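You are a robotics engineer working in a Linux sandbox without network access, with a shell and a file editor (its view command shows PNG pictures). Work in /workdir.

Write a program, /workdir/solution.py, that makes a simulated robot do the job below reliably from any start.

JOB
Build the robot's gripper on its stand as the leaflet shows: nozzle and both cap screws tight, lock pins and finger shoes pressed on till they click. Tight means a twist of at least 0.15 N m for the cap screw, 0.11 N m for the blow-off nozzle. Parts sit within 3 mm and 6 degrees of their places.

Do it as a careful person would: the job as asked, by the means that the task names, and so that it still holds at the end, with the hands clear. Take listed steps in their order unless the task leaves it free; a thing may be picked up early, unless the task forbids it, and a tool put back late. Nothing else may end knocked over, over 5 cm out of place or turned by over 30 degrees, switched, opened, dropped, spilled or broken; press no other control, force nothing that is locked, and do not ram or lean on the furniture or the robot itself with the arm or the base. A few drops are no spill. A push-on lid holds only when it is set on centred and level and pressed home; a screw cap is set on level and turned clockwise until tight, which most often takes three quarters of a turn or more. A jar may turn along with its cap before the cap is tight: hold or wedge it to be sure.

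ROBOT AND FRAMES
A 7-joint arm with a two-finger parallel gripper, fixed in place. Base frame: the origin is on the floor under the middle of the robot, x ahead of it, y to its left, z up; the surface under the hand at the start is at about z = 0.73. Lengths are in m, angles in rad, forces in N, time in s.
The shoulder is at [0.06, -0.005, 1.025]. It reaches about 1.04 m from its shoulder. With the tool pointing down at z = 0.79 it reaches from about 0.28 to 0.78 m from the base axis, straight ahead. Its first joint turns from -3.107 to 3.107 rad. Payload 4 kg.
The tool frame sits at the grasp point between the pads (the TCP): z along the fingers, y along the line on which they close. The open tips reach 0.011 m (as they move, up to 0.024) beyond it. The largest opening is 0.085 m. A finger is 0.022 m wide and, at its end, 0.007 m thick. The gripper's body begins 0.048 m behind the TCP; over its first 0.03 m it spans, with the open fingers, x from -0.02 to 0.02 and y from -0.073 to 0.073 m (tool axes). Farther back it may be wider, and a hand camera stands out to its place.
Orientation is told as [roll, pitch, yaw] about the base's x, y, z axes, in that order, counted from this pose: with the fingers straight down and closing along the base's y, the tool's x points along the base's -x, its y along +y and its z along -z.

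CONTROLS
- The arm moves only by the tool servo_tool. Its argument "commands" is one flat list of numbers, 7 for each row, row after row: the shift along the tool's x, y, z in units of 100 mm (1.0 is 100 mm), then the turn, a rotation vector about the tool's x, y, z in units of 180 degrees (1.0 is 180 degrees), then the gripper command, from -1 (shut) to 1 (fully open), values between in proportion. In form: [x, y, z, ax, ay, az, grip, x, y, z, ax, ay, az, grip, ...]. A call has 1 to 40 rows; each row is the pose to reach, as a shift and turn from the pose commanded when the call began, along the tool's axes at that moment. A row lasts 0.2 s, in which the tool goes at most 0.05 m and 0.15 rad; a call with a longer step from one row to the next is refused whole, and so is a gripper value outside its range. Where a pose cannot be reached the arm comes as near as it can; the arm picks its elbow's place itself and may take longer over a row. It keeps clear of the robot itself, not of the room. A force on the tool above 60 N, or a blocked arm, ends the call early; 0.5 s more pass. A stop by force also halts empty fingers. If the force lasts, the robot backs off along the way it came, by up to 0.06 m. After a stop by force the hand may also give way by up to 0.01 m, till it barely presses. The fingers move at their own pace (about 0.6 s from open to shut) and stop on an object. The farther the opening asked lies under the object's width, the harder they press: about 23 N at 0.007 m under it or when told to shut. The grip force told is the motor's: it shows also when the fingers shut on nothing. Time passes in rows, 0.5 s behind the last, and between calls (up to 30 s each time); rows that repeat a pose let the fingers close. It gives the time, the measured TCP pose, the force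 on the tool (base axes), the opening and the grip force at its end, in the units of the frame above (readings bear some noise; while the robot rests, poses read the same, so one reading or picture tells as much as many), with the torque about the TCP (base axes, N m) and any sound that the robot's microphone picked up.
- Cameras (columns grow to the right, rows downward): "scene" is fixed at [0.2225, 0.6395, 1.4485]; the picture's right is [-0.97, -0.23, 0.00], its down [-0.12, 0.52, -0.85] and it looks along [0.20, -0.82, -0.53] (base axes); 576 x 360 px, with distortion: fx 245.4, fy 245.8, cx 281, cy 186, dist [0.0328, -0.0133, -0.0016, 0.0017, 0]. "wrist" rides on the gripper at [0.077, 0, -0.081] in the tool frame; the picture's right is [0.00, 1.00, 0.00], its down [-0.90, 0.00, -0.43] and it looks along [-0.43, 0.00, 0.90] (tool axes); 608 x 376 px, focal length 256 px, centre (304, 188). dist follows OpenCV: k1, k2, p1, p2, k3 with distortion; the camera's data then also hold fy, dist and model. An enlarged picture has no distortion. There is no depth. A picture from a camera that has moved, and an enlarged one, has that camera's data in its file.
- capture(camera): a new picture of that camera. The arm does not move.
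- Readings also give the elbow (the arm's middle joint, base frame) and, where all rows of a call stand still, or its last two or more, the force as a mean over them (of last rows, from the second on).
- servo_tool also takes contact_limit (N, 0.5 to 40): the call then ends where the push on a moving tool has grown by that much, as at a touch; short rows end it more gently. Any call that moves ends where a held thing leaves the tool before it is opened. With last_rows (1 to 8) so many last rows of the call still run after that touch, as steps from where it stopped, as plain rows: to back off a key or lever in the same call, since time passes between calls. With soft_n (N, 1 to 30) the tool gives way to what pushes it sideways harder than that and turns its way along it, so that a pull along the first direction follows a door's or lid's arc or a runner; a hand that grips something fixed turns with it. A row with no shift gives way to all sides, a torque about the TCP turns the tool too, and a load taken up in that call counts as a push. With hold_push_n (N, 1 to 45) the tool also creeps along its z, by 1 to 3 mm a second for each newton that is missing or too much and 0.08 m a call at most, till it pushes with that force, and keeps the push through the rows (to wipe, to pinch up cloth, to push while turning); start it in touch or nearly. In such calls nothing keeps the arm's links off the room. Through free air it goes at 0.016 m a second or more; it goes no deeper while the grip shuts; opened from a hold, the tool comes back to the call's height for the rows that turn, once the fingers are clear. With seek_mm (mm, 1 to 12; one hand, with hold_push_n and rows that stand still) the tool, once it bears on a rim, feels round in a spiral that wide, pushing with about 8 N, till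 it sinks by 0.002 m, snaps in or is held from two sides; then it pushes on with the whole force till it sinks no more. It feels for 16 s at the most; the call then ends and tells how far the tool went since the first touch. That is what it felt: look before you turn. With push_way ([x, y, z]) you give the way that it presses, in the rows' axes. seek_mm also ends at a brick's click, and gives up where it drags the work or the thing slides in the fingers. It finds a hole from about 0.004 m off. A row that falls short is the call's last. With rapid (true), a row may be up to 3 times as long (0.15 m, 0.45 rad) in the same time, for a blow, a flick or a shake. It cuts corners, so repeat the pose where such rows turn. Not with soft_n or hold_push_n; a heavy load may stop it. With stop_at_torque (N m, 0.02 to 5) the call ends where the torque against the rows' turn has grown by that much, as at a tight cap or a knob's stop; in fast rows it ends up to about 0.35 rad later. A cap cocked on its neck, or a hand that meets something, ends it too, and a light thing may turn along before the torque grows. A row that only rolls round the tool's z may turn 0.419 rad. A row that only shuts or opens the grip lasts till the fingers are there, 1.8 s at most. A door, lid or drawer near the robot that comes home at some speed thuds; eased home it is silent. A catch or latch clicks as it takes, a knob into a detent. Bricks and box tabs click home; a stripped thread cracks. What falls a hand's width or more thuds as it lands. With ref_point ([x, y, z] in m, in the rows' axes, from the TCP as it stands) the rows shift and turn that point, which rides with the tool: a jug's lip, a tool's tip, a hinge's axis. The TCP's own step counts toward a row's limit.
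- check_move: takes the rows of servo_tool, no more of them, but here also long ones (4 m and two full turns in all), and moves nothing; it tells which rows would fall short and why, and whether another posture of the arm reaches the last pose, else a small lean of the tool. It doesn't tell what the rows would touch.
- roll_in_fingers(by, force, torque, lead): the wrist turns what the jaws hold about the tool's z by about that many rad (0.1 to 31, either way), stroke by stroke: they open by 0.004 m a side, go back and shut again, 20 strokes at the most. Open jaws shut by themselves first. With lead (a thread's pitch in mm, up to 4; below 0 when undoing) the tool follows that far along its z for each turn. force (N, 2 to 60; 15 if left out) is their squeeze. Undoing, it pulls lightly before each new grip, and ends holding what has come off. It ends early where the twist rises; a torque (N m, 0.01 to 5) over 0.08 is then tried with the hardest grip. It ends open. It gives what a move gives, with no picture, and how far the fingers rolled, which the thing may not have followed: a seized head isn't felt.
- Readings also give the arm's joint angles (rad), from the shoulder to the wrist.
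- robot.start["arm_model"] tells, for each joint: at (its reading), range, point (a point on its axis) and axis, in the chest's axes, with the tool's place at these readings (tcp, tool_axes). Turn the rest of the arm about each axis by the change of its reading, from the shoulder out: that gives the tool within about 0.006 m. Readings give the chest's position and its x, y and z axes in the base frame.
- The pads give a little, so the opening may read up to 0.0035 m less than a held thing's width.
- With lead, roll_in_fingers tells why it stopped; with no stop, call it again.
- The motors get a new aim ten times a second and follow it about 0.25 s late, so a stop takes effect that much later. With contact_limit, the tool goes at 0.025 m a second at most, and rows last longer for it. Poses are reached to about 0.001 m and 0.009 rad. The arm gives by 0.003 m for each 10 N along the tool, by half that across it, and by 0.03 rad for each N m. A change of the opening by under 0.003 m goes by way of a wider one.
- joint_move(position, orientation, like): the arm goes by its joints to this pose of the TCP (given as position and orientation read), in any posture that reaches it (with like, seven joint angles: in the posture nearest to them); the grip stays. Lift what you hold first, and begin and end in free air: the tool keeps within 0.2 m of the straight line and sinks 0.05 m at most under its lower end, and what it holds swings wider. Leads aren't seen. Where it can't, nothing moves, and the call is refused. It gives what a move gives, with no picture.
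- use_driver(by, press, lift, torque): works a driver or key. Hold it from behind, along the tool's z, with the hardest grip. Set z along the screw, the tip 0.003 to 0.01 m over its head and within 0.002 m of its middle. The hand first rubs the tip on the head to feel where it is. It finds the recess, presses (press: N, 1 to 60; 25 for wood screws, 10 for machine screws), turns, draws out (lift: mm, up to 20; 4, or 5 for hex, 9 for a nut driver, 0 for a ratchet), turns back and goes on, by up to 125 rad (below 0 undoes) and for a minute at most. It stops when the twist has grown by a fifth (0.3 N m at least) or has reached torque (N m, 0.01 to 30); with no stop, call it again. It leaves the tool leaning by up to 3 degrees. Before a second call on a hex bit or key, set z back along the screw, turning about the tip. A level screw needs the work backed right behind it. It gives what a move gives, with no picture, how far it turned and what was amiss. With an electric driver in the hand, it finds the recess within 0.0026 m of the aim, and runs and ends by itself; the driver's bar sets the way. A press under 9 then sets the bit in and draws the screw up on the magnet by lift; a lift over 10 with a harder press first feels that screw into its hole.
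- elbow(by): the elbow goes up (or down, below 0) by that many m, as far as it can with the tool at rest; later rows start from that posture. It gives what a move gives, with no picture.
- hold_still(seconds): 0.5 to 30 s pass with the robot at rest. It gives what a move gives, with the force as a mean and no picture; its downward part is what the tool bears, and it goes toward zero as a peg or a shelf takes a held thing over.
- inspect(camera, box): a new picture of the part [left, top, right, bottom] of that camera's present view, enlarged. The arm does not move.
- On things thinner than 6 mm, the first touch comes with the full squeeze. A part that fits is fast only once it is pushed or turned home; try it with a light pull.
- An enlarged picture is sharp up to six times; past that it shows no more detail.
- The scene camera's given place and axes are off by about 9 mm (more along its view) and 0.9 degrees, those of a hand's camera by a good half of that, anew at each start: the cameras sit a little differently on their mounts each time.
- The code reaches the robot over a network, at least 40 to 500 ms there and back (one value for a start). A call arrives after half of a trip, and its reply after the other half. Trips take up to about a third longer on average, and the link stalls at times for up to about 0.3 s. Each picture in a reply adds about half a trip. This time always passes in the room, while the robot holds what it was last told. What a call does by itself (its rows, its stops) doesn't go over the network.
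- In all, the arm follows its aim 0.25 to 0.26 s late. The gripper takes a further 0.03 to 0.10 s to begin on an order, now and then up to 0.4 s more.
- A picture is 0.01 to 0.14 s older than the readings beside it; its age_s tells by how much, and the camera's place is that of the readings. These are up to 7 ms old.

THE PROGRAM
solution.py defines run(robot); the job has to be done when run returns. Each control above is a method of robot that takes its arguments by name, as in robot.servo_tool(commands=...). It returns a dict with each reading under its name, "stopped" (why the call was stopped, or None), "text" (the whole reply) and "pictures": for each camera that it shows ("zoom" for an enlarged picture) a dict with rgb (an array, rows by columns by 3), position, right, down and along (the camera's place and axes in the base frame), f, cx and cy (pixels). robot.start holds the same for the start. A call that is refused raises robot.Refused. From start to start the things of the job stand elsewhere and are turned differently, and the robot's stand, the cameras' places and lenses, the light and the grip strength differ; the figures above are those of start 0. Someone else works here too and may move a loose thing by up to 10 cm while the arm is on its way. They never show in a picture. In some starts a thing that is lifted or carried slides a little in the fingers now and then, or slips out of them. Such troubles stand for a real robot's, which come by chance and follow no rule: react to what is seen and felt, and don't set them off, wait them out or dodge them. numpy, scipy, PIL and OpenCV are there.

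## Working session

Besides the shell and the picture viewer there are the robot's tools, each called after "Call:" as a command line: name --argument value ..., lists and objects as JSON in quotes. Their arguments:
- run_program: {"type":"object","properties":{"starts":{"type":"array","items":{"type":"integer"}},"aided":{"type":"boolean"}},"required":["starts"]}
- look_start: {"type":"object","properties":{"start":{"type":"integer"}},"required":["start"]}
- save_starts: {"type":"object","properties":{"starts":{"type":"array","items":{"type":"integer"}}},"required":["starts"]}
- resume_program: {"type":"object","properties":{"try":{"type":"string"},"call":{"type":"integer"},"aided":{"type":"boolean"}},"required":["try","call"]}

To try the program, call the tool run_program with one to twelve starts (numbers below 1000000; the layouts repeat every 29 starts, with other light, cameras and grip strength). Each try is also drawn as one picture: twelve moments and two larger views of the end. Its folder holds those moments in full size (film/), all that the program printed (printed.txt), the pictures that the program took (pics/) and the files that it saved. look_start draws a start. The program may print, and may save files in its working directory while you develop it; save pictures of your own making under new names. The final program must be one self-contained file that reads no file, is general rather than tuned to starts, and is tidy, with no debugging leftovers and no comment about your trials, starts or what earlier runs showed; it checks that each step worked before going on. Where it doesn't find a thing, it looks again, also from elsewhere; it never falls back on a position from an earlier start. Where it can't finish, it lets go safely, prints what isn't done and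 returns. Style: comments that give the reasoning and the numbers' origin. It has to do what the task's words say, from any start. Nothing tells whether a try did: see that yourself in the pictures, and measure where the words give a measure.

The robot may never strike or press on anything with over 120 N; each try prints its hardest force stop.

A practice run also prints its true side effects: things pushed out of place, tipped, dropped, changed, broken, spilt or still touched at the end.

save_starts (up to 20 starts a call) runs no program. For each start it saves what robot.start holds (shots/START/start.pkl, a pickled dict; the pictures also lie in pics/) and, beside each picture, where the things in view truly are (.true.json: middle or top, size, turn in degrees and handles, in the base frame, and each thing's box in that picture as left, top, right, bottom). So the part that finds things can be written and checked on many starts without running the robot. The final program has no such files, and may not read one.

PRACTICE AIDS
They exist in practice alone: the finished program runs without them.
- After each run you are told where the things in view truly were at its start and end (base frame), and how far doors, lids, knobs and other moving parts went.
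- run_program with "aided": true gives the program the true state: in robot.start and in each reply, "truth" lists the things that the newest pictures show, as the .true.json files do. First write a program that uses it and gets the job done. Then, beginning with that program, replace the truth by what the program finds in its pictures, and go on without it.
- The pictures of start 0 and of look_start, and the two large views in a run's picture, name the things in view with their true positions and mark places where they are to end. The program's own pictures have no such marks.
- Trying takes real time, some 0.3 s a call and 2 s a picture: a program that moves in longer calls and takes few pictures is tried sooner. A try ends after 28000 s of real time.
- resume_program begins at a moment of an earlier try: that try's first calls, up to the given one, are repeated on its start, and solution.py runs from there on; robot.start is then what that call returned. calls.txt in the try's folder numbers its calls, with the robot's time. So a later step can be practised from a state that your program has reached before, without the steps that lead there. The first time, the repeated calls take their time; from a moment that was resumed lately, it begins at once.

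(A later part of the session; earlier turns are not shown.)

Call:
run_program --starts '[0,1,2,4,6,7,9,10,13,16,20,26]' --aided true

```text
start 0: the program ran to its end; ended at 2669 s after 1187 calls; force stops 0; side effects: none; picture: runs/023_start0/film.png
truly, at the start (base frame, m): adapter plate middle [0.487, -0.42, 0.737], turned 37.0 degrees; gripper body middle [0.588, -0.236, 0.756], turned 81.0 degrees; steel dowel middle [0.593, 0.122, 0.743], turned 72.0 degrees; jaw sensor middle [0.719, 0.208, 0.751], turned -109.0 degrees; gripper finger middle [0.415, -0.054, 0.758], turned 178.0 degrees; steel dowel middle [0.582, 0.342, 0.743], turned 19.0 degrees; jaw sensor middle [0.742, 0.043, 0.751], turned 175.0 degrees; gripper finger middle [0.694, -0.296, 0.758], turned -95.0 degrees; cap screw middle [0.714, 0.325, 0.735], turned -142.0 degrees; lock pin middle [0.74, 0.303, 0.747], turned 100.0 degrees; finger shoe middle [0.6, 0.261, 0.767], turned -24.0 degrees; cap screw middle [0.637, -0.078, 0.753], turned 95.0 degrees; lock pin middle [0.494, 0.068, 0.747], turned 143.0 degrees; finger shoe middle [0.627, 0.206, 0.767], turned -177.0 degrees; blow-off nozzle middle [0.653, 0.169, 0.788], turned -90.0 degrees; t-handle hex key middle [0.748, -0.235, 0.796], turned -90.0 degrees
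truly, at the end (base frame, m): adapter plate middle [0.615, -0.022, 0.777], turned -89.0 degrees; gripper body middle [0.605, -0.006, 0.81], turned -89.0 degrees; jaw sensor middle [0.583, -0.03, 0.815], turned -129.0 degrees; gripper finger middle [0.616, -0.039, 0.858], turned -89.0 degrees; jaw sensor middle [0.582, 0.018, 0.815], turned 150.0 degrees; gripper finger middle [0.615, 0.027, 0.858], turned 91.0 degrees; cap screw middle [0.616, -0.071, 0.787], turned 163.0 degrees; lock pin middle [0.616, -0.047, 0.841], turned -54.0 degrees; finger shoe middle [0.616, -0.026, 0.884], turned -89.0 degrees; cap screw middle [0.614, 0.061, 0.787], turned 118.0 degrees; lock pin middle [0.615, 0.037, 0.841], turned -136.0 degrees; finger shoe middle [0.615, 0.014, 0.884], turned -89.0 degrees; blow-off nozzle middle [0.617, -0.103, 0.815], turned -114.0 degrees; t-handle hex key middle [0.749, -0.236, 0.796], turned -90.0 degrees; leaflet middle [0.875, 0.002, 0.863], turned -90.0 degrees
Trouble with mounting the body: the gripper body has left the fingers.
Trouble with tightening the screws: the key does not go into the screw.
Trouble with tightening the screws: the key does not go into the screw.
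Trouble with mounting the left finger: the finger has left the fingers.
Trouble with mounting the right pin: the lock pin could not be taken up.
Trouble with mounting the right pin: the lock pin could not be taken up.
1187 calls, cpu 285

start 1: the program ran to its end; ended at 1849 s after 773 calls; force stops 0; side effects: none; picture: runs/023_start1/film.png
truly, at the start (base frame, m): adapter plate middle [0.587, -0.189, 0.737], turned -10.0 degrees; gripper body middle [0.602, -0.341, 0.756], turned 72.0 degrees; steel dowel middle [0.515, 0.04, 0.743], turned -145.0 degrees; jaw sensor middle [0.71, 0.198, 0.751], turned 93.0 degrees; gripper finger middle [0.728, -0.275, 0.758], turned 112.0 degrees; steel dowel middle [0.705, 0.159, 0.743], turned 94.0 degrees; jaw sensor middle [0.479, 0.168, 0.751], turned -80.0 degrees; gripper finger middle [0.775, -0.087, 0.758], turned 30.0 degrees; cap screw middle [0.611, -0.032, 0.753], turned 158.0 degrees; lock pin middle [0.78, 0.055, 0.747], turned -43.0 degrees; finger shoe middle [0.634, 0.265, 0.767], turned -95.0 degrees; cap screw middle [0.542, -0.076, 0.743], turned -40.0 degrees; lock pin middle [0.738, 0.288, 0.747], turned 2.0 degrees; finger shoe middle [0.567, 0.227, 0.767], turned 97.0 degrees; blow-off nozzle middle [0.653, 0.219, 0.788], turned -90.0 degrees; t-handle hex key middle [0.748, -0.185, 0.796], turned -90.0 degrees
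truly, at the end (base frame, m): adapter plate middle [0.615, 0.029, 0.777], turned -90.0 degrees; gripper body middle [0.605, 0.045, 0.81], turned -90.0 degrees; jaw sensor middle [0.71, 0.198, 0.751], turned 93.0 degrees; gripper finger middle [0.728, -0.275, 0.758], turned 112.0 degrees; jaw sensor middle [0.479, 0.168, 0.751], turned -80.0 degrees; gripper finger middle [0.775, -0.087, 0.758], turned 30.0 degrees; lock pin middle [0.78, 0.055, 0.747], turned -43.0 degrees; finger shoe middle [0.634, 0.265, 0.767], turned -95.0 degrees; cap screw middle [0.615, -0.021, 0.787], turned -136.0 degrees; lock pin middle [0.738, 0.288, 0.747], turned 2.0 degrees; finger shoe middle [0.567, 0.227, 0.767], turned 97.0 degrees; blow-off nozzle middle [0.653, 0.219, 0.788], turned -90.0 degrees; t-handle hex key middle [0.528, 0.26, 0.766], turned 29.0 degrees
Trouble with tightening the screws: the key does not go into the screw.
Trouble with putting the key back: the arm did not get there (it fell short).
Trouble with putting the key back: the hex key is not to be seen.
Trouble with putting the key back: the hex key is not to be seen.
Trouble with putting the key back: the hex key is not to be seen.
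Trouble with putting the key back: the hex key is not to be seen.
Trouble with putting the key back: the hex key is not to be seen.
 1714, in build
    self.free_hand()
    ~~~~~~~~~~~~~~^^
  File "solution.py", line 1970, in g
    if before: before(*a, **k)
               ~~~~~~^^^^^^^^^
  File "solution.py", line 1994, in trouble
    if OPT['n'] >= OPT.get('troubles', 7): raise RuntimeError('too many troubles')
                                           ^^^^^^^^^^^^^^^^^^^^^^^^^^^^^^^^^^^^^^^
RuntimeError: too many troubles

773 calls, cpu 139

start 2: the program ran to its end; ended at 2029 s after 870 calls; force stops 0; side effects: none; picture: runs/023_start2/film.png
truly, at the start (base frame, m): adapter plate middle [0.434, 0.01, 0.737], turned -135.0 degrees; gripper body middle [0.654, -0.077, 0.756], turned -123.0 degrees; jaw sensor middle [0.663, 0.199, 0.751], turned -150.0 degrees; gripper finger middle [0.834, -0.207, 0.758], turned 51.0 degrees; steel dowel middle [0.713, 0.133, 0.743], turned -8.0 degrees; jaw sensor middle [0.513, 0.14, 0.751], turned -159.0 degrees; gripper finger middle [0.599, -0.293, 0.758], turned -131.0 degrees; cap screw middle [0.695, 0.382, 0.743], turned -96.0 degrees; lock pin middle [0.484, 0.206, 0.747], turned -131.0 degrees; finger shoe middle [0.57, 0.333, 0.767], turned 18.0 degrees; cap screw middle [0.755, 0.33, 0.743], turned 28.0 degrees; lock pin middle [0.709, 0.2, 0.747], turned 50.0 degrees; finger shoe middle [0.562, 0.288, 0.767], turned -106.0 degrees; blow-off nozzle middle [0.653, 0.269, 0.788], turned -90.0 degrees; t-handle hex key middle [0.748, -0.135, 0.796], turned -90.0 degrees
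truly, at the end (base frame, m): adapter plate middle [0.615, 0.079, 0.777], turned -91.0 degrees; gripper body middle [0.604, 0.096, 0.81], turned -91.0 degrees; jaw sensor middle [0.582, 0.072, 0.815], turned -163.0 degrees; gripper finger middle [0.615, 0.062, 0.858], turned -91.0 degrees; jaw sensor middle [0.583, 0.12, 0.815], turned -179.0 degrees; gripper finger middle [0.616, 0.128, 0.858], turned 90.0 degrees; cap screw middle [0.614, 0.029, 0.787], turned 165.0 degrees; lock pin middle [0.616, 0.137, 0.841], turned -73.0 degrees; finger shoe middle [0.616, 0.115, 0.884], turned 90.0 degrees; cap screw middle [0.616, 0.161, 0.787], turned -91.0 degrees; lock pin middle [0.615, 0.053, 0.841], turned 120.0 degrees; finger shoe middle [0.615, 0.075, 0.884], turned -90.0 degrees; blow-off nozzle middle [0.614, -0.003, 0.815], turned -133.0 degrees; t-handle hex key middle [0.747, -0.136, 0.796], turned -90.0 degrees; leaflet middle [0.916, 0.091, 0.863], turned -85.0 degrees
Trouble with tightening the screws: the key does not go into the screw.
870 calls, cpu 175

start 4: the program ran to its end; ended at 1159 s after 518 calls; force stops 0; side effects: none; picture: runs/023_start4/film.png
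truly, at the start (base frame, m): adapter plate middle [0.351, -0.118, 0.737], turned -79.0 degrees; gripper body middle [0.61, -0.131, 0.756], turned -87.0 degrees; steel dowel middle [0.465, 0.342, 0.743], turned -29.0 degrees; jaw sensor middle [0.733, 0.392, 0.751], turned 24.0 degrees; gripper finger middle [0.527, -0.014, 0.758], turned -13.0 degrees; steel dowel middle [0.479, 0.075, 0.743], turned 149.0 degrees; jaw sensor middle [0.751, 0.162, 0.751], turned -57.0 degrees; gripper finger middle [0.663, -0.28, 0.758], turned 47.0 degrees; cap screw middle [0.62, 0.015, 0.753], turned -122.0 degrees; lock pin middle [0.427, 0.253, 0.747], turned -117.0 degrees; finger shoe middle [0.632, 0.389, 0.767], turned 27.0 degrees; cap screw middle [0.515, -0.075, 0.743], turned -21.0 degrees; lock pin middle [0.431, 0.356, 0.747], turned 60.0 degrees; finger shoe middle [0.573, 0.326, 0.767], turned 53.0 degrees; blow-off nozzle middle [0.653, 0.269, 0.788], turned -90.0 degrees
truly, at the end (base frame, m): adapter plate middle [0.615, 0.078, 0.777], turned -90.0 degrees; gripper body middle [0.604, 0.095, 0.81], turned -90.0 degrees; jaw sensor middle [0.733, 0.392, 0.751], turned 24.0 degrees; gripper finger middle [0.527, -0.014, 0.758], turned -13.0 degrees; jaw sensor middle [0.793, 0.348, 0.738], turned 106.0 degrees; gripper finger middle [0.663, -0.28, 0.758], turned 47.0 degrees; cap screw middle [0.615, 0.161, 0.789], turned -131.0 degrees; lock pin middle [0.427, 0.253, 0.747], turned -117.0 degrees; finger shoe middle [0.632, 0.389, 0.767], turned 27.0 degrees; cap screw middle [0.616, 0.029, 0.794], turned 75.0 degrees; lock pin middle [0.431, 0.356, 0.747], turned 60.0 degrees; finger shoe middle [0.573, 0.326, 0.767], turned 53.0 degrees; blow-off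 nozzle middle [0.653, 0.269, 0.788], turned -89.0 degrees; t-handle hex key middle [0.574, 0.2, 0.746], turned -63.0 degrees
Trouble with tightening the screws: the hex key has left the fingers.
Trouble with tightening the screws: the hex key has left the fingers.
Trouble with tightening the screws: the fingers do not get to the cap screw.
Trouble with tightening the screws: the fingers do not get to the cap screw.
Trouble with tightening the screws: the fingers do not get to the cap screw.
Trouble with tightening the screws: the fingers do not get to the cap screw.
Not done: tightening the screws, putting the key back, mounting the nozzle, tightening the nozzle, mounting the left sensor, mounting the right sensor, mounting the left finger, mounting the right finger, mounting the left pin, mounting the right pin, mounting the left shoe, mounting the right shoe.
518 calls, cpu 170

start 6: the program ran to its end; ended at 1830 s after 758 calls; force stops 0; side effects: none; picture: runs/023_start6/film.png
truly, at the start (base frame, m): adapter plate middle [0.529, -0.187, 0.737], turned -178.0 degrees; gripper body middle [0.627, -0.443, 0.756], turned -25.0 degrees; steel dowel middle [0.498, 0.062, 0.743], turned 142.0 degrees; jaw sensor middle [0.605, 0.15, 0.751], turned 33.0 degrees; gripper finger middle [0.661, -0.132, 0.758], turned -103.0 degrees; steel dowel middle [0.477, 0.121, 0.743], turned 170.0 degrees; jaw sensor middle [0.568, 0.42, 0.751], turned -35.0 degrees; gripper finger middle [0.701, -0.322, 0.758], turned -114.0 degrees; cap screw middle [0.731, 0.161, 0.743], turned -151.0 degrees; lock pin middle [0.668, 0.132, 0.758], turned -111.0 degrees; finger shoe middle [0.588, 0.218, 0.767], turned -140.0 degrees; cap screw middle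 [0.614, 0.109, 0.753], turned -44.0 degrees; lock pin middle [0.477, 0.452, 0.738], turned 23.0 degrees; finger shoe middle [0.623, 0.314, 0.767], turned 163.0 degrees; blow-off nozzle middle [0.653, 0.219, 0.788], turned -90.0 degrees
truly, at the end (base frame, m): adapter plate middle [0.614, 0.028, 0.777], turned -91.0 degrees; gripper body middle [0.604, 0.045, 0.81], turned -92.0 degrees; jaw sensor middle [0.582, 0.069, 0.815], turned -54.0 degrees; gripper finger middle [0.613, 0.012, 0.858], turned -92.0 degrees; jaw sensor middle [0.581, 0.022, 0.815], turned -77.0 degrees; gripper finger middle [0.616, 0.078, 0.858], turned 88.0 degrees; cap screw middle [0.616, 0.111, 0.787], turned -81.0 degrees; lock pin middle [0.616, 0.087, 0.841], turned -33.0 degrees; finger shoe middle [0.614, 0.025, 0.884], turned -92.0 degrees; lock pin middle [0.613, 0.003, 0.841], turned -10.0 degrees; finger shoe middle [0.615, 0.065, 0.884], turned 89.0 degrees; blow-off nozzle middle [0.612, -0.053, 0.815], turned -110.0 degrees; t-handle hex key middle [0.747, -0.184, 0.796], turned -90.0 degrees; leaflet middle [0.911, -0.025, 0.863], turned -85.0 degrees
758 calls, cpu 142

start 7: the program ran to its end; ended at 1037 s after 421 calls; force stops 0; side effects: none; picture: runs/023_start7/film.png
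truly, at the start (base frame, m): adapter plate middle [0.736, 0.031, 0.737], turned 107.0 degrees; gripper body middle [0.618, -0.211, 0.756], turned 55.0 degrees; jaw sensor middle [0.567, -0.037, 0.748], turned 70.0 degrees; gripper finger middle [0.479, -0.093, 0.758], turned -93.0 degrees; steel dowel middle [0.74, 0.274, 0.743], turned -79.0 degrees; jaw sensor middle [0.697, 0.386, 0.751], turned -150.0 degrees; gripper finger middle [0.731, -0.376, 0.758], turned -55.0 degrees; cap screw middle [0.701, 0.251, 0.735], turned 139.0 degrees; lock pin middle [0.53, 0.407, 0.747], turned -157.0 degrees; finger shoe middle [0.644, 0.33, 0.767], turned -23.0 degrees; cap screw middle [0.637, -0.01, 0.753], turned 58.0 degrees; lock pin middle [0.46, 0.416, 0.747], turned -174.0 degrees; finger shoe middle [0.584, 0.308, 0.767], turned -30.0 degrees; blow-off nozzle middle [0.653, 0.219, 0.788], turned -90.0 degrees; t-handle hex key middle [0.748, -0.185, 0.796], turned -90.0 degrees
truly, at the end (base frame, m): adapter plate middle [0.615, 0.028, 0.777], turned -90.0 degrees; gripper body middle [0.618, -0.211, 0.756], turned 55.0 degrees; jaw sensor middle [0.605, 0.219, 0.763], turned -11.0 degrees; gripper finger middle [0.479, -0.093, 0.758], turned -93.0 degrees; steel dowel middle [0.557, 0.351, 0.762], turned -74.0 degrees; jaw sensor middle [0.697, 0.386, 0.751], turned -150.0 degrees; gripper finger middle [0.731, -0.376, 0.758], turned -55.0 degrees; cap screw middle [0.701, 0.251, 0.735], turned 139.0 degrees; lock pin middle [0.53, 0.407, 0.747], turned -157.0 degrees; finger shoe middle [0.644, 0.33, 0.767], turned -23.0 degrees; cap screw middle [0.557, 0.263, 0.76], turned 145.0 degrees; lock pin middle [0.46, 0.416, 0.747], turned -174.0 degrees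; finger shoe middle [0.584, 0.308, 0.767], turned -30.0 degrees; blow-off nozzle middle [0.653, 0.219, 0.788], turned -90.0 degrees; calculator middle [0.9, -0.413, 0.74], turned -105.0 degrees; two-way radio middle [1.015, -0.49, 0.822], turned -110.0 degrees
Trouble with mounting the right dowel: the dowel could not be taken up.
Trouble with mounting the right dowel: the dowel could not be taken up.
Trouble with mounting the right dowel: the dowel could not be taken up.
Trouble with mounting the right dowel: the dowel could not be taken up.
Trouble with mounting the right dowel: the dowel could not be taken up.
Trouble with mounting the right dowel: the dowel could not be taken up.
Not done: mounting the right dowel, mounting the body, mounting the left screw, mounting the right screw, tightening the screws, putting the key back, mounting the nozzle, tightening the nozzle, mounting the left sensor, mounting the right sensor, mounting the left finger, mounting the right finger, mounting the left pin, mounting the right pin, mounting the left shoe, mounting the right shoe.
421 calls, cpu 341

start 9: the program ran to its end; ended at 1187 s after 508 calls; force stops 1, the hardest at 60 N; side effects: none; picture: runs/023_start9/film.png
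truly, at the start (base frame, m): adapter plate middle [0.448, -0.072, 0.737], turned 127.0 degrees; gripper body middle [0.756, -0.069, 0.756], turned 74.0 degrees; steel dowel middle [0.674, 0.269, 0.743], turned 84.0 degrees; jaw sensor middle [0.5, -0.109, 0.765], turned -66.0 degrees; gripper finger middle [0.386, -0.323, 0.758], turned 69.0 degrees; steel dowel middle [0.468, -0.094, 0.757], turned 82.0 degrees; jaw sensor middle [0.536, -0.065, 0.751], turned 6.0 degrees; gripper finger middle [0.626, -0.461, 0.758], turned 163.0 degrees; cap screw middle [0.644, 0.027, 0.743], turned 37.0 degrees; lock pin middle [0.71, 0.163, 0.738], turned -90.0 degrees; finger shoe middle [0.564, 0.073, 0.767], turned -60.0 degrees; cap screw middle [0.606, 0.003, 0.743], turned -120.0 degrees; lock pin middle [0.644, 0.255, 0.747], turned -87.0 degrees; finger shoe middle [0.619, 0.085, 0.767], turned 171.0 degrees; blow-off nozzle middle [0.653, 0.069, 0.788], turned -90.0 degrees
truly, at the end (base frame, m): adapter plate middle [0.614, -0.122, 0.777], turned -91.0 degrees; gripper body middle [0.604, -0.105, 0.81], turned -91.0 degrees; jaw sensor middle [0.605, 0.113, 0.763], turned -79.0 degrees; gripper finger middle [0.386, -0.323, 0.758], turned 69.0 degrees; jaw sensor middle [0.536, -0.065, 0.751], turned 6.0 degrees; gripper finger middle [0.626, -0.461, 0.758], turned 163.0 degrees; cap screw middle [0.613, -0.171, 0.794], turned 10.0 degrees; lock pin middle [0.71, 0.163, 0.738], turned -90.0 degrees; finger shoe middle [0.564, 0.073, 0.767], turned -60.0 degrees; cap screw middle [0.616, -0.039, 0.787], turned -169.0 degrees; lock pin middle [0.644, 0.255, 0.747], turned -87.0 degrees; finger shoe middle [0.619, 0.085, 0.767], turned 171.0 degrees; blow-off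 nozzle middle [0.653, 0.069, 0.788], turned -90.0 degrees; t-handle hex key middle [0.843, -0.123, 0.792], turned -90.0 degrees; leaflet middle [0.95, -0.173, 0.863], turned -91.0 degrees
Trouble with tightening the screws: the key does not go into the screw.
Trouble with tightening the screws: the hex key has left the fingers.
Trouble with tightening the screws: the fingers do not get to the cap screw.
Trouble with tightening the screws: the fingers do not get to the cap screw.
Trouble with tightening the screws: the fingers do not get to the cap screw.
Trouble with tightening the screws: the fingers do not get to the cap screw.
Not done: tightening the screws, putting the key back, mounting the nozzle, tightening the nozzle, mounting the left sensor, mounting the right sensor, mounting the left finger, mounting the right finger, mounting the left pin, mounting the right pin, mounting the left shoe, mounting the right shoe.
508 calls, cpu 118

start 10: the program ran to its end; ended at 1195 s after 512 calls; force stops 0; side effects: none; picture: runs/023_start10/film.png
truly, at the start (base frame, m): adapter plate middle [0.417, -0.321, 0.737], turned -57.0 degrees; gripper body middle [0.642, -0.266, 0.756], turned 71.0 degrees; jaw sensor middle [0.513, 0.284, 0.751], turned -102.0 degrees; gripper finger middle [0.773, -0.196, 0.758], turned 26.0 degrees; jaw sensor middle [0.732, 0.038, 0.751], turned 121.0 degrees; gripper finger middle [0.892, -0.363, 0.758], turned 53.0 degrees; lock pin middle [0.829, 0.229, 0.747], turned 155.0 degrees; finger shoe middle [0.555, 0.132, 0.767], turned -101.0 degrees; lock pin middle [0.729, 0.144, 0.747], turned -20.0 degrees; finger shoe middle [0.586, 0.055, 0.739], turned -167.0 degrees; blow-off nozzle middle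 [0.653, 0.119, 0.788], turned -90.0 degrees
truly, at the end (base frame, m): adapter plate middle [0.615, -0.071, 0.777], turned -90.0 degrees; gripper body middle [0.604, -0.054, 0.81], turned -90.0 degrees; jaw sensor middle [0.513, 0.284, 0.751], turned -102.0 degrees; gripper finger middle [0.773, -0.196, 0.758], turned 26.0 degrees; jaw sensor middle [0.732, 0.038, 0.751], turned 121.0 degrees; gripper finger middle [0.892, -0.363, 0.758], turned 53.0 degrees; cap screw middle [0.614, -0.121, 0.793], turned -38.0 degrees; finger shoe middle [0.555, 0.132, 0.767], turned -101.0 degrees; cap screw middle [0.615, 0.011, 0.787], turned 126.0 degrees; finger shoe middle [0.586, 0.055, 0.739], turned -167.0 degrees; blow-off nozzle middle [0.653, 0.119, 0.788], turned -90.0 degrees; t-handle hex key middle [0.446, -0.149, 0.739], turned 59.0 degrees
Trouble with tightening the screws: the key does not go into the screw.
Trouble with tightening the screws: the hex key has left the fingers.
Trouble with tightening the screws: the fingers do not get to the cap screw.
Trouble with tightening the screws: the fingers do not get to the cap screw.
Trouble with tightening the screws: the fingers do not get to the cap screw.
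Trouble with tightening the screws: the fingers do not get to the cap screw.
Not done: tightening the screws, putting the key back, mounting the nozzle, tightening the nozzle, mounting the left sensor, mounting the right sensor, mounting the left finger, mounting the right finger, mounting the left pin, mounting the right pin, mounting the left shoe, mounting the right shoe.
512 calls, cpu 127

start 13: the program ran to its end; ended at 588 s after 264 calls; force stops 0; side effects: none; picture: runs/023_start13/film.png
truly, at the start (base frame, m): adapter plate middle [0.124, -0.696, 0.737], turned 157.0 degrees; gripper body middle [0.363, -0.298, 0.756], turned -125.0 degrees; steel dowel middle [0.707, -0.338, 0.743], turned 111.0 degrees; jaw sensor middle [0.386, -0.475, 0.761], turned 28.0 degrees; gripper finger middle [0.321, -0.456, 0.758], turned -33.0 degrees; steel dowel middle [0.727, -0.123, 0.743], turned 127.0 degrees; jaw sensor middle [0.619, -0.105, 0.751], turned -20.0 degrees; gripper finger middle [0.283, -0.497, 0.758], turned 0.0 degrees; cap screw middle [0.645, -0.081, 0.743], turned 95.0 degrees; lock pin middle [0.503, -0.244, 0.756], turned -159.0 degrees; finger shoe middle [0.65, -0.198, 0.767], turned -167.0 degrees; cap screw middle [0.516, -0.466, 0.743], turned 65.0 degrees; lock pin middle [0.742, -0.282, 0.747], turned 154.0 degrees; finger shoe middle [0.579, -0.231, 0.767], turned -108.0 degrees; blow-off nozzle middle [0.617, -0.307, 0.788], turned -135.0 degrees; t-handle hex key middle [0.398, -0.66, 0.796], turned -135.0 degrees
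truly, at the end (base frame, m): adapter plate middle [0.035, -0.51, 0.737], turned 90.0 degrees; gripper body middle [0.363, -0.298, 0.756], turned -125.0 degrees; steel dowel middle [0.707, -0.338, 0.743], turned 111.0 degrees; jaw sensor middle [0.382, -0.479, 0.761], turned 29.0 degrees; gripper finger middle [0.321, -0.456, 0.758], turned -33.0 degrees; steel dowel middle [0.727, -0.123, 0.743], turned 127.0 degrees; jaw sensor middle [0.619, -0.105, 0.751], turned -20.0 degrees; gripper finger middle [0.283, -0.497, 0.758], turned 0.0 degrees; cap screw middle [0.645, -0.081, 0.743], turned 95.0 degrees; lock pin middle [0.503, -0.244, 0.756], turned -159.0 degrees; finger shoe middle [0.65, -0.198, 0.767], turned -167.0 degrees; cap screw middle [0.516, -0.466, 0.743], turned 65.0 degrees; lock pin middle [0.742, -0.282, 0.747], turned 154.0 degrees; finger shoe middle [0.579, -0.231, 0.767], turned -108.0 degrees; blow-off nozzle middle [0.617, -0.307, 0.788], turned -135.0 degrees; t-handle hex key middle [0.398, -0.66, 0.796], turned -135.0 degrees
Trouble with mounting the plate: the adapter plate stays 6 mm above its place.
Trouble with mounting the plate: the adapter plate stays 6 mm above its place.
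Trouble with mounting the plate: the adapter plate stays 6 mm above its place.
Trouble with mounting the plate: the adapter plate stays 6 mm above its place.
Trouble with mounting the plate: the adapter plate stays 6 mm above its place.
Trouble with mounting the plate: the adapter plate stays 6 mm above its place.
Not done: mounting the plate, mounting the left dowel, mounting the right dowel, mounting the body, mounting the left screw, mounting the right screw, tightening the screws, putting the key back, mounting the nozzle, tightening the nozzle, mounting the left sensor, mounting the right sensor, mounting the left finger, mounting the right finger, mounting the left pin, mounting the right pin, mounting the left shoe, mounting the right shoe.
264 calls, cpu 60

start 16: the program ran to its end; ended at 1808 s after 703 calls; force stops 0; side effects: none; picture: runs/023_start16/film.png
truly, at the start (base frame, m): adapter plate middle [0.648, -0.42, 0.737], turned -120.0 degrees; gripper body middle [0.51, -0.355, 0.756], turned -91.0 degrees; steel dowel middle [0.798, 0.144, 0.743], turned 54.0 degrees; jaw sensor middle [0.625, -0.003, 0.751], turned 49.0 degrees; gripper finger middle [0.721, -0.28, 0.758], turned 29.0 degrees; jaw sensor middle [0.538, -0.2, 0.751], turned 47.0 degrees; gripper finger middle [0.815, -0.424, 0.758], turned 163.0 degrees; cap screw middle [0.559, 0.112, 0.743], turned -28.0 degrees; lock pin middle [0.75, -0.099, 0.747], turned 118.0 degrees; finger shoe middle [0.688, 0.195, 0.767], turned 107.0 degrees; cap screw middle [0.6, -0.191, 0.743], turned 25.0 degrees; lock pin middle [0.672, -0.192, 0.758], turned 133.0 degrees; finger shoe middle [0.672, 0.125, 0.767], turned -137.0 degrees; blow-off nozzle middle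 [0.703, 0.069, 0.788], turned -90.0 degrees; t-handle hex key middle [0.798, -0.335, 0.796], turned -90.0 degrees
truly, at the end (base frame, m): adapter plate middle [0.665, -0.122, 0.777], turned -90.0 degrees; gripper body middle [0.654, -0.105, 0.81], turned -90.0 degrees; jaw sensor middle [0.657, 0.016, 0.738], turned -98.0 degrees; gripper finger middle [0.721, -0.28, 0.758], turned 29.0 degrees; jaw sensor middle [0.538, -0.2, 0.751], turned 47.0 degrees; gripper finger middle [0.815, -0.424, 0.758], turned 163.0 degrees; lock pin middle [0.75, -0.099, 0.747], turned 118.0 degrees; finger shoe middle [0.688, 0.195, 0.767], turned 107.0 degrees; cap screw middle [0.665, -0.039, 0.787], turned -66.0 degrees; lock pin middle [0.655, 0.2, 0.775], turned -153.0 degrees; finger shoe middle [0.672, 0.125, 0.767], turned -137.0 degrees; blow-off nozzle middle [0.703, 0.069, 0.788], turned -90.0 degrees; t-handle hex key middle [0.654, 0.031, 0.761], turned -65.0 degrees
Trouble with tightening the screws: the key does not go into the screw.
Trouble with tightening the screws: the screw does not come tight.
Trouble with tightening the screws: the fingers do not get to the cap screw.
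Trouble with tightening the screws: the fingers do not get to the cap screw.
Trouble with tightening the screws: the fingers do not get to the cap screw.
Trouble with tightening the screws: the fingers do not get to the cap screw.
Not done: tightening the screws, putting the key back, mounting the nozzle, tightening the nozzle, mounting the left sensor, mounting the right sensor, mounting the left finger, mounting the right finger, mounting the left pin, mounting the right pin, mounting the left shoe, mounting the right shoe.
703 calls, cpu 190

start 20: the program ran to its end; ended at 2663 s after 1067 calls; force stops 0; side effects: none; picture: runs/023_start20/film.png
truly, at the start (base frame, m): adapter plate middle [0.339, -0.299, 0.737], turned 47.0 degrees; gripper body middle [0.13, -0.722, 0.756], turned 144.0 degrees; steel dowel middle [0.507, -0.411, 0.753], turned -63.0 degrees; jaw sensor middle [0.467, -0.397, 0.761], turned 179.0 degrees; gripper finger middle [0.22, -0.673, 0.758], turned 149.0 degrees; steel dowel middle [0.328, -0.309, 0.742], turned 138.0 degrees; jaw sensor middle [0.331, -0.247, 0.751], turned 37.0 degrees; gripper finger middle [0.438, -0.588, 0.758], turned 94.0 degrees; cap screw middle [0.579, -0.135, 0.743], turned -164.0 degrees; lock pin middle [0.489, -0.242, 0.747], turned 34.0 degrees; finger shoe middle [0.534, -0.277, 0.767], turned 135.0 degrees; cap screw middle [0.452, -0.297, 0.743], turned 152.0 degrees; lock pin middle [0.738, -0.374, 0.747], turned 82.0 degrees; finger shoe middle [0.615, -0.26, 0.767], turned 110.0 degrees; blow-off nozzle middle [0.581, -0.342, 0.788], turned -135.0 degrees; t-handle hex key middle [0.363, -0.695, 0.796], turned -135.0 degrees
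truly, at the end (base frame, m): adapter plate middle [0.419, -0.45, 0.777], turned -136.0 degrees; gripper body middle [0.424, -0.43, 0.81], turned -136.0 degrees; jaw sensor middle [0.426, -0.398, 0.815], turned -156.0 degrees; gripper finger middle [0.408, -0.461, 0.858], turned -136.0 degrees; jaw sensor middle [0.392, -0.431, 0.815], turned 33.0 degrees; gripper finger middle [0.456, -0.416, 0.858], turned 44.0 degrees; lock pin middle [0.401, -0.467, 0.841], turned -42.0 degrees; finger shoe middle [0.417, -0.452, 0.884], turned 45.0 degrees; cap screw middle [0.383, -0.484, 0.787], turned -7.0 degrees; finger shoe middle [0.446, -0.425, 0.884], turned 44.0 degrees; blow-off nozzle middle [0.36, -0.506, 0.815], turned -164.0 degrees; t-handle hex key middle [0.363, -0.695, 0.796], turned -135.0 degrees; leaflet middle [0.571, -0.727, 0.863], turned -139.0 degrees
Trouble with tightening the screws: the key does not go into the screw.
1067 calls, cpu 260

start 26: the program ran to its end; ended at 2192 s after 922 calls; force stops 0; side effects: none; picture: runs/023_start26/film.png
truly, at the start (base frame, m): adapter plate middle [0.593, -0.293, 0.737], turned -165.0 degrees; gripper body middle [0.711, -0.061, 0.758], turned -66.0 degrees; steel dowel middle [0.527, 0.041, 0.743], turned -26.0 degrees; jaw sensor middle [0.523, -0.045, 0.751], turned 123.0 degrees; gripper finger middle [0.602, -0.405, 0.758], turned -177.0 degrees; steel dowel middle [0.537, 0.088, 0.743], turned 143.0 degrees; jaw sensor middle [0.724, 0.274, 0.751], turned -124.0 degrees; gripper finger middle [0.742, -0.365, 0.758], turned -178.0 degrees; cap screw middle [0.479, 0.209, 0.743], turned -105.0 degrees; lock pin middle [0.512, 0.287, 0.747], turned 117.0 degrees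; finger shoe middle [0.64, 0.26, 0.767], turned -68.0 degrees; cap screw middle [0.486, -0.008, 0.743], turned -131.0 degrees; lock pin middle [0.4, 0.286, 0.747], turned -172.0 degrees; finger shoe middle [0.607, 0.214, 0.767], turned -77.0 degrees; blow-off nozzle middle [0.653, 0.169, 0.788], turned -90.0 degrees
truly, at the end (base frame, m): adapter plate middle [0.614, -0.021, 0.777], turned -91.0 degrees; gripper body middle [0.604, -0.005, 0.81], turned -91.0 degrees; gripper finger middle [0.616, 0.028, 0.858], turned 89.0 degrees; lock pin middle [0.616, 0.037, 0.841], turned 24.0 degrees; finger shoe middle [0.64, 0.26, 0.767], turned -68.0 degrees; finger shoe middle [0.607, 0.214, 0.767], turned -77.0 degrees; calculator middle [0.935, -0.475, 0.74], turned -102.0 degrees; two-way radio middle [1.019, -0.541, 0.822], turned -112.0 degrees; t-handle hex key middle [0.747, -0.236, 0.796], turned -90.0 degrees; leaflet middle [0.923, 0.0, 0.863], turned -94.0 degrees
Trouble with tightening the screws: the key does not go into the screw.
Trouble with mounting the right pin: the lock pin could not be taken up.
Trouble with mounting the right pin: the lock pin could not be taken up.
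Trouble with mounting the right pin: the lock pin could not be taken up.
Trouble with mounting the right pin: the lock pin could not be taken up.
Trouble with mounting the right pin: the lock pin could not be taken up.
Trouble with mounting the right pin: the lock pin could not be taken up.
 1714, in build
    self.free_hand()
    ~~~~~~~~~~~~~~^^
  File "solution.py", line 1970, in g
    if before: before(*a, **k)
               ~~~~~~^^^^^^^^^
  File "solution.py", line 1994, in trouble
    if OPT['n'] >= OPT.get('troubles', 7): raise RuntimeError('too many troubles')
                                           ^^^^^^^^^^^^^^^^^^^^^^^^^^^^^^^^^^^^^^^
RuntimeError: too many troubles

922 calls, cpu 334
```

```bash
cd /workdir; cat dev/tr.sh; sed -n '/== 8/,/== 10/p' runs/023_start2/trace.txt | cut -c1-190 | grep -v "^.*press 5"
```

```text
#!/bin/bash
# usage: tr.sh run [from-pattern]
grep -v '^  \|discover' /workdir/runs/$1/trace.txt | sed -n "/${2:-== 1 }/,\$p" | sed 's/ cpu[0-9]*//; s/  */ /g; s/servo_tool //; s/stopped: //; s/; the commanded pose.*//; s/the force on the tool changed by as much as was asked/touch/; s/the tool went since the first touch/went/; s/stopped in row/row/; s/{.by.: 60[^}]*} //; s/{.contact_limit.: \([0-9]*\)}/cl\1/; s/{.hold_push_n.: 10, .seek_mm.: 4}/seek/' | cut -c1-${3:-230}
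[299 632s cpu126] == 8 tightening the screws
[301 643s cpu127]    . servo_tool {'contact_limit': 3} | stopped in row 13: the force on the tool changed by as much as was asked; the commanded pose now lies on the row's line, as far along
[302 645s cpu127]  press 4 None z 101.0 F [-0.7 -0.9  2.7]
[303 646s cpu127]  tap cap screw 4 rise -0.2 top 76.8
[309 657s cpu128]  measure cap screw [-66.  -0.  64.] b0.95 err [-0.1  0.4 -0.2] tilt 0/0
[311 667s cpu130]    . servo_tool {'contact_limit': 3} | stopped in row 12: the force on the tool changed by as much as was asked; the commanded pose now lies on the row's line, as far along
[312 669s cpu130]  press 4 None z 100.9 F [-1.2 -0.4  3.4]
[313 670s cpu130]  tap cap screw 4 rise -0.3 top 76.7
[319 680s cpu130]  measure cap screw [66.  1. 64.] b0.96 err [-0.6  0.2 -0.3] tilt 0/0
[323 686s cpu130]  measure hex key [230. 133.  65.] b0.72 err [-0.8  0.4 -1.1] dyaw 0.0 tilt 0/0
[323 686s cpu131]  measure hex key [230. 133.  65.] b0.72 err [-0.9  0.3 -1.1] dyaw 0.0 tilt 0/0
[323 686s cpu131]  plan 8/8 w72 o84/84 c0.0/0.0 at[  0. -12.]
[333 704s cpu131]  pick True width 71.9
[335 713s cpu132]    . servo_tool {'contact_limit': 2} | stopped in row 13: the force on the tool changed by as much as was asked; the commanded pose now lies on the row's line, as far along
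[336 715s cpu132]  press 2 None z 26.8 F [-0.4  0.6  2.5]
[338 716s cpu132]  tip [-0.   1.  -1.3] 0.5deg err [-0.6  0.5  0.3] dyaw 0.2 tilt 1/1
[342 728s cpu132]    . servo_tool {'contact_limit': 4} | stopped in row 9: the force on the tool changed by as much as was asked; the commanded pose now lies on the row's line, as far along 
[342 728s cpu132]  entered [-0.2  0.4 -4.2] F [ 0.2  1.  -0.6] top 76.8
[343 735s cpu132]   stroke 0.1 35 yaw -45.1 tq [0.02, 0.31, -0.02] F [-3.2  0.8 -0.5]
[347 749s cpu132]    . servo_tool {'contact_limit': 4} | stopped in row 9: the force on the tool changed by as much as was asked; the commanded pose now lies on the row's line, as far along 
[347 749s cpu132]  entered [-0.   0.6 -4.2] F [-0.1  0.7  1.1] top 75.9
[348 756s cpu132]   stroke 0.1 32 yaw -44.6 tq [-0.04, 0.18, -0.01] F [-0.5 -1.1 -0.7]
[354 771s cpu132]    . servo_tool {'contact_limit': 4} | stopped in row 8: the force on the tool changed by as much as was asked; the commanded pose now lies on the row's line, as far along 
[355 773s cpu132]  entered [-0.   0.2 -4.1] F [-0.7  1.7  5. ] top 75.1
[356 780s cpu132]   stroke 0.1 32 yaw -45.2 tq [0.03, 0.24, 0.0] F [-2.5  0.1  5.7]
[361 794s cpu132]    . servo_tool {'contact_limit': 4} | stopped in row 9: the force on the tool changed by as much as was asked; the commanded pose now lies on the row's line, as far along 
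[361 794s cpu132]  entered [-0.1  1.3 -4.2] F [-0.5  0.7  0.6] top 74.2
[362 801s cpu132]   stroke 0.1 32 yaw -45.1 tq [0.17, 0.24, 0.03] F [-2.9  1.2  0. ]
[365 813s cpu133]    . servo_tool {'contact_limit': 4} | stopped in row 9: the force on the tool changed by as much as was asked; the commanded pose now lies on the row's line, as far along 
[366 814s cpu133]  entered [ 0.7 -0.6 -4.1] F [-2.1  1.   4.3] top 73.4
[367 821s cpu133]   stroke 0.1 32 yaw -44.9 tq [0.09, 0.28, -0.02] F [-1.1  0.8  5.6]
[371 834s cpu133]    . servo_tool {'contact_limit': 4} | stopped in row 6: the force on the tool changed by as much as was asked; the commanded pose now lies on the row's line, as far along 
[377 844s cpu133]    . servo_tool {'contact_limit': 4} | stopped in row 9: the force on the tool changed by as much as was asked; the commanded pose now lies on the row's line, as far along 
[377 844s cpu133]  entered [-0.3  1.4 -4.2] F [-0.2  1.5  1.2] top 72.6
[378 851s cpu133]   stroke 0.1 32 yaw -44.8 tq [0.19, 0.28, -0.02] F [-2.3  0.9 -0.3]
[383 865s cpu133]    . servo_tool {'contact_limit': 4} | stopped in row 9: the force on the tool changed by as much as was asked; the commanded pose now lies on the row's line, as far along 
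[383 865s cpu133]  entered [ 0.2  0.4 -4.1] F [0.7 0.4 0.1] top 71.7
[384 872s cpu133]   stroke 0.1 32 yaw -45.3 tq [0.09, 0.18, -0.01] F [-1.5 -0.3  2.2]
[388 886s cpu133]    . servo_tool {'contact_limit': 4} | stopped in row 9: the force on the tool changed by as much as was asked; the commanded pose now lies on the row's line, as far along 
[390 889s cpu133]  entered [ 0.4  0.1 -3.9] F [-0.8  0.4  5.7] top 70.9
[391 896s cpu133]   stroke 0.1 32 yaw -44.9 tq [0.12, 0.3, 0.01] F [-3.5  0.1  5.8]
[395 909s cpu133]    . servo_tool {'contact_limit': 4} | stopped in row 8: the force on the tool changed by as much as was asked; the commanded pose now lies on the row's line, as far along 
[397 913s cpu133]  entered [ 0.4  0.1 -3.8] F [-0.2  2.1  2.7] top 70.1
[398 920s cpu133]    . servo_tool {'stop_at_torque': 0.12} | stopped in row 32: the torque grew by the amount asked; the commanded pose is now the measured one 
[398 920s cpu133]   stroke 0.1 32 yaw -32.1 tq [-0.07, -0.01, -0.02] F [0.6 0.3 1.8]
[400 925s cpu133]    . servo_tool {'stop_at_torque': 0.24} | stopped in row 13: the torque grew by the amount asked; the commanded pose is now the measured one 
[400 925s cpu133]   stroke 0.2 37 yaw -41.0 tq [0.0, 0.01, 0.15] F [-0.8 -0.6 -0.6]
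[401 927s cpu133]  driven
[404 940s cpu134]    . servo_tool {'contact_limit': 4} | stopped in row 6: the force on the tool changed by as much as was asked; the commanded pose now lies on the row's line, as far along 
[410 949s cpu134]    . servo_tool {'contact_limit': 4} | stopped in row 4: the force on the tool changed by as much as was asked; the commanded pose now lies on the row's line, as far along 
[415 962s cpu134]    . servo_tool {'contact_limit': 2} | stopped in row 10: the force on the tool changed by as much as was asked; the commanded pose now lies on the row's line, as far along
[416 964s cpu134]  press 2 None z 28.4 F [0.  0.2 2.6]
[418 965s cpu134]  tip [-0.1 -0.3  0.4] 0.2deg err [ 0.2  0.5 -0.5] dyaw -0.4 tilt 0/0
[424 978s cpu135]    . servo_tool {'contact_limit': 4} | stopped in row 6: the force on the tool changed by as much as was asked; the commanded pose now lies on the row's line, as far along 
[430 987s cpu135]    . servo_tool {'contact_limit': 4} | stopped in row 6: the force on the tool changed by as much as was asked; the commanded pose now lies on the row's line, as far along 
[433 992s cpu135] !! TROUBLE <run_path>.Trouble: the key does not go into the screw
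[436 1003s cpu135]    . servo_tool {'contact_limit': 2} | stopped in row 14: the force on the tool changed by as much as was asked; the commanded pose now lies on the row's line, as far alon
[437 1005s cpu135]  press 2 None z 27.9 F [ 0.2 -0.1  2.4]
[439 1006s cpu135]  tip [-0.1 -0.  -0.1] 0.0deg err [-0.7  0.8  0.4] dyaw 0.0 tilt 0/1
[445 1018s cpu136]  lowered [-0.4 -0.5 -0.1] F [-0.6 -0.5  5.7]
[447 1022s cpu136] == 8 tightening the screws
[449 1032s cpu139]    . servo_tool {'contact_limit': 3} | stopped in row 12: the force on the tool changed by as much as was asked; the commanded pose now lies on the row's line, as far alon
[450 1034s cpu139]  press 4 None z 100.8 F [ 0.1 -0.8  3.3]
[451 1035s cpu139]  tap cap screw 4 rise -0.1 top 76.6
[455 1041s cpu139]  measure cap screw [66. -2. 64.] b0.95 err [-0.8  0.3 -0.4] tilt 0/0
[459 1048s cpu140]  measure hex key [-216.  -61.   78.] b0.54 err [-2.2 -0.1 -1.3] dyaw 0.2 tilt 0/2
[459 1048s cpu140]  measure hex key [-215.  -61.   78.] b0.54 err [-2.1 -0.2 -1.3] dyaw 0.2 tilt 0/2
[459 1048s cpu142]  measure hex key [-216.  -61.   78.] b0.54 err [-2.2 -0.1 -1.3] dyaw 0.2 tilt 0/2
[459 1048s cpu143]  measure hex key [-215.  -61.   78.] b0.54 err [-2.1 -0.2 -1.3] dyaw 0.2 tilt 0/2
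[459 1048s cpu143]  plan 0/0 w18 o30/30 c0.2/0.0 at[  0. -12.]
[468 1067s cpu143]  pick True width 18.2
[470 1075s cpu143]    . servo_tool {'contact_limit': 2} | stopped in row 14: the force on the tool changed by as much as was asked; the commanded pose now lies on the row's line, as far alon
[471 1077s cpu143]  press 2 None z 26.7 F [-0.5  0.2  3. ]
[473 1078s cpu143]  tip [-0.5 -0.7 -1.4] 0.4deg err [-0.7 -0.1 -0.1] dyaw -0.0 tilt 0/0
[478 1090s cpu144]    . servo_tool {'contact_limit': 4} | stopped in row 9: the force on the tool changed by as much as was asked; the commanded pose now lies on the row's line, as far along
[480 1094s cpu144]  entered [ 0.3  0.4 -3.9] F [-1.7  0.5  4.9] top 76.6
[481 1101s cpu144]   stroke 0.1 32 yaw 29.9 tq [-0.12, 0.33, 0.03] F [-3.2 -1.1  5.6]
[486 1115s cpu144]    . servo_tool {'contact_limit': 4} | stopped in row 6: the force on the tool changed by as much as was asked; the commanded pose now lies on the row's line, as far along
[494 1127s cpu144]    . servo_tool {'contact_limit': 4} | stopped in row 5: the force on the tool changed by as much as was asked; the commanded pose now lies on the row's line, as far along
[500 1142s cpu144]    . servo_tool {'contact_limit': 2} | stopped in row 13: the force on the tool changed by as much as was asked; the commanded pose now lies on the row's line, as far alon
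[501 1144s cpu144]  press 2 None z 27.6 F [0.5 0.9 2.6]
[503 1145s cpu144]  tip [ 0.5  1.2 -0.4] 0.7deg err [-1.1 -0.3  0. ] dyaw -0.1 tilt 1/1
[509 1158s cpu145]    . servo_tool {'contact_limit': 4} | stopped in row 6: the force on the tool changed by as much as was asked; the commanded pose now lies on the row's line, as far along
[515 1168s cpu145]    . servo_tool {'contact_limit': 4} | stopped in row 7: the force on the tool changed by as much as was asked; the commanded pose now lies on the row's line, as far along
[517 1172s cpu145]  entered [-0.3  0.3 -3.8] F [-2.4 -1.6  4.5] top 75.8
[518 1179s cpu145]   stroke 0.1 32 yaw 30.1 tq [-0.09, 0.21, -0.01] F [-2.3 -1.1  5.6]
[522 1191s cpu145]    . servo_tool {'contact_limit': 4} | stopped in row 7: the force on the tool changed by as much as was asked; the commanded pose now lies on the row's line, as far along
[529 1202s cpu145]    . servo_tool {'contact_limit': 4} | stopped in row 5: the force on the tool changed by as much as was asked; the commanded pose now lies on the row's line, as far along
[534 1216s cpu145]    . servo_tool {'contact_limit': 2} | stopped in row 12: the force on the tool changed by as much as was asked; the commanded pose now lies on the row's line, as far alon
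[535 1217s cpu145]  press 2 None z 27.6 F [-0.4  0.3  2.8]
[537 1218s cpu145]  tip [ 1.4 -0.1 -0.4] 0.7deg err [-0.5  0.3  0.5] dyaw -0.4 tilt 1/1
[541 1230s cpu146]    . servo_tool {'contact_limit': 4} | stopped in row 9: the force on the tool changed by as much as was asked; the commanded pose now lies on the row's line, as far along
[541 1230s cpu146]  entered [-1.4 -0.2 -4. ] F [-0.6  0.5  0.6] top 74.9
[542 1237s cpu146]   stroke 0.1 32 yaw 29.9 tq [-0.12, 0.23, 0.02] F [-1.5 -1.5  0.6]
[545 1249s cpu146]    . servo_tool {'contact_limit': 4} | stopped in row 9: the force on the tool changed by as much as was asked; the commanded pose now lies on the row's line, as far along
[545 1249s cpu146]  entered [ 0.3  0.2 -4.1] F [-0.3  0.8 -0.5] top 74.1
[546 1256s cpu146]   stroke 0.1 32 yaw 30.2 tq [-0.03, 0.05, 0.0] F [ 0.  -0.5 -1. ]
[549 1268s cpu146]    . servo_tool {'contact_limit': 4} | stopped in row 9: the force on the tool changed by as much as was asked; the commanded pose now lies on the row's line, as far along
[551 1272s cpu146]  entered [-0.1  0.  -4. ] F [ 0.3 -0.1  3.5] top 73.3
[552 1279s cpu146]   stroke 0.1 32 yaw 29.9 tq [-0.01, 0.04, 0.0] F [-0.7  1.   4.5]
[558 1294s cpu146]    . servo_tool {'contact_limit': 4} | stopped in row 10: the force on the tool changed by as much as was asked; the commanded pose now lies on the row's line, as far alon
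[560 1298s cpu146]  entered [ 0.4  0.  -4. ] F [-1.3 -0.1  4.9] top 72.4
[561 1306s cpu146]   stroke 0.1 32 yaw 30.1 tq [0.02, 0.12, 0.03] F [-0.9  0.3  5.1]
[567 1321s cpu146]    . servo_tool {'contact_limit': 4} | stopped in row 5: the force on the tool changed by as much as was asked; the commanded pose now lies on the row's line, as far along
[569 1324s cpu146]  entered [ 0.3 -0.3 -3.8] F [0.2 2.8 5.1] top 71.6
[570 1332s cpu146]   stroke 0.1 32 yaw 29.9 tq [0.24, 0.03, 0.04] F [-0.8  1.3  5.9]
[574 1344s cpu146]    . servo_tool {'contact_limit': 4} | stopped in row 7: the force on the tool changed by as much as was asked; the commanded pose now lies on the row's line, as far along
[581 1356s cpu146]    . servo_tool {'contact_limit': 4} | stopped in row 9: the force on the tool changed by as much as was asked; the commanded pose now lies on the row's line, as far along
[581 1356s cpu146]  entered [-0.5  0.5 -4.1] F [ 0.6 -0.8  0.3] top 70.8
[582 1363s cpu146]   stroke 0.1 32 yaw 30.1 tq [0.21, 0.14, -0.02] F [-1.1 -0.1 -0.7]
[586 1376s cpu146]    . servo_tool {'contact_limit': 4} | stopped in row 9: the force on the tool changed by as much as was asked; the commanded pose now lies on the row's line, as far along
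[586 1376s cpu146]  entered [-0.2  0.5 -4. ] F [ 0.   0.2 -0.3] top 69.9
[587 1383s cpu146]    . servo_tool {'stop_at_torque': 0.12} | stopped in row 32: the torque grew by the amount asked; the commanded pose is now the measured one 
[587 1383s cpu146]   stroke 0.1 32 yaw 43.8 tq [-0.04, 0.06, -0.03] F [-0.7 -0.8 -0.2]
[589 1387s cpu146]    . servo_tool {'stop_at_torque': 0.24} | stopped in row 12: the torque grew by the amount asked; the commanded pose is now the measured one 
[589 1387s cpu146]   stroke 0.2 37 yaw 36.4 tq [-0.01, -0.01, 0.07] F [ 0.2 -0.1 -0.3]
[590 1389s cpu146]  driven
[590 1389s cpu146] == 9 putting the key back
[592 1400s cpu147]    . servo_tool {'contact_limit': 2} | stopped in row 13: the force on the tool changed by as much as was asked; the commanded pose now lies on the row's line, as far alon
[593 1402s cpu147]  press 2 None z 27.9 F [-0.5 -0.1  1.9]
[595 1403s cpu147]  tip [ 0.2  0.2 -0.1] 0.1deg err [-1.4  0.8 -0.1] dyaw 0.1 tilt 0/0
[600 1420s cpu147]  lowered [-0.4  0.8 -0.1] F [-0.5  0.7  3.6]
[606 1430s cpu148]  measure hex key [230. 133.  65.] b0.77 err [ 0.3  1.4 -0.7] dyaw -0.5 tilt 4/2
[606 1430s cpu148]  measure hex key [230. 133.  65.] b0.76 err [ 0.4  1.2 -0.7] dyaw -0.5 tilt 3/2
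[606 1430s cpu148] == 10 mounting the nozzle
```

```bash
cd /workdir; cat dev/u1.py; cat dev/logs.py; cat dev/off.py; ls runs/023_start2 | head -40
```

```text
import sys; sys.path.insert(0,'dev')
from logs import *
np.set_printoptions(suppress=True,precision=2,linewidth=200)
run=sys.argv[1]; L=load(run)
a,b=int(sys.argv[2]),int(sys.argv[3])
for i,(n,kw,r) in enumerate(L):
    if a<=i<=b:
        if 'position' not in r: print(i,n,kw); continue
        t=[l for l in r['text'].split('\n') if l.startswith(('turned','stopped','joints allow','heard'))]
        print(i,n,{k:v for k,v in kw.items() if k not in('commands','push_way','camera','box')},f"t{r['time']:.0f}",np.array(r['position'])*1000,np.degrees(r['orientation']).round(1),'q',np.array(r['joint angles']),'F',r.get('contact_force'),'w',r.get('gripper_width'),[x[:70] for x in t])
        for x in r.get('truth',[]):
            if x['name'].split()[-1] in ('key','screw'): print('      ',x['name'],np.array(x['centre'])*1000,x['yaw'],x['tilt'])
import pickle,glob,numpy as np
from PIL import Image
def load(run,pics=False):
    out=[]; f=open(f'/workdir/runs/{run}/log.pkl','rb')
    while True:
        try: out.append(pickle.load(f))
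        except Exception: break
    if pics:
        F={c:sorted(glob.glob(f'/workdir/runs/{run}/pics/*_{c}.png')) for c in ('scene','wrist','zoom')}
        for i,(n,kw,r) in enumerate(out):
            for c,p in r.get('pictures',{}).items():
                p['file']=F[c].pop(0)
                if pics is True: p['rgb']=np.array(Image.open(p['file']).convert('RGB'))
    return out
"""offline: source + a run's state + its pictures"""
import os; os.environ['OMP_NUM_THREADS']='1'
import sys,glob; sys.path.insert(0,'/workdir/dev')
import logs
from PIL import Image
exec(''.join(open(f).read() for f in sorted(glob.glob('/workdir/src/*.py')))+open('/workdir/dev/record.py').read()+open('/workdir/dev/t_job.py').read())
REC=None
np.set_printoptions(suppress=True,precision=2,linewidth=200)
def state(run,k):
    f=sorted(glob.glob(f'/workdir/runs/{run}/state{k:02d}_*.pkl'),key=lambda f:int(f.split('_')[-1][:-4]))[0]
    job=Job.__new__(Job); job.__dict__=Un(open(f,'rb')).load()[1]; return job
def views_of(L,job,idx):
    out=[]
    for i in idx:
        for p in L[i][2].get('pictures',{}).values():
            q=dict(p,rgb=np.array(Image.open(p['file']).convert('RGB'))); v=View(q,job.camera,L[i][2].get('gripper_width',.085)*1000); v.i=i; out.append(v)
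    return out
def drawn(view,things,size=None):
    im=view.rgb.copy()
    for t in things:
        o=Outline(t,view,[])
        for u,v in view.pixels(carry(t.pose,o.points)): cv2.circle(im,(int(round(u)),int(round(v))),1,(255,0,255),-1)
    return im
calls.txt
film
film.png
log.pkl
pics
printed.txt
solution.py
state01_69.pkl
state02_69.pkl
state03_92.pkl
state04_117.pkl
state05_178.pkl
state06_203.pkl
state07_251.pkl
state08_299.pkl
state08_447.pkl
state10_606.pkl
state11_632.pkl
state12_647.pkl
state13_673.pkl
state14_698.pkl
state15_722.pkl
state16_771.pkl
state17_791.pkl
state18_813.pkl
state19_835.pkl
trace.txt
```

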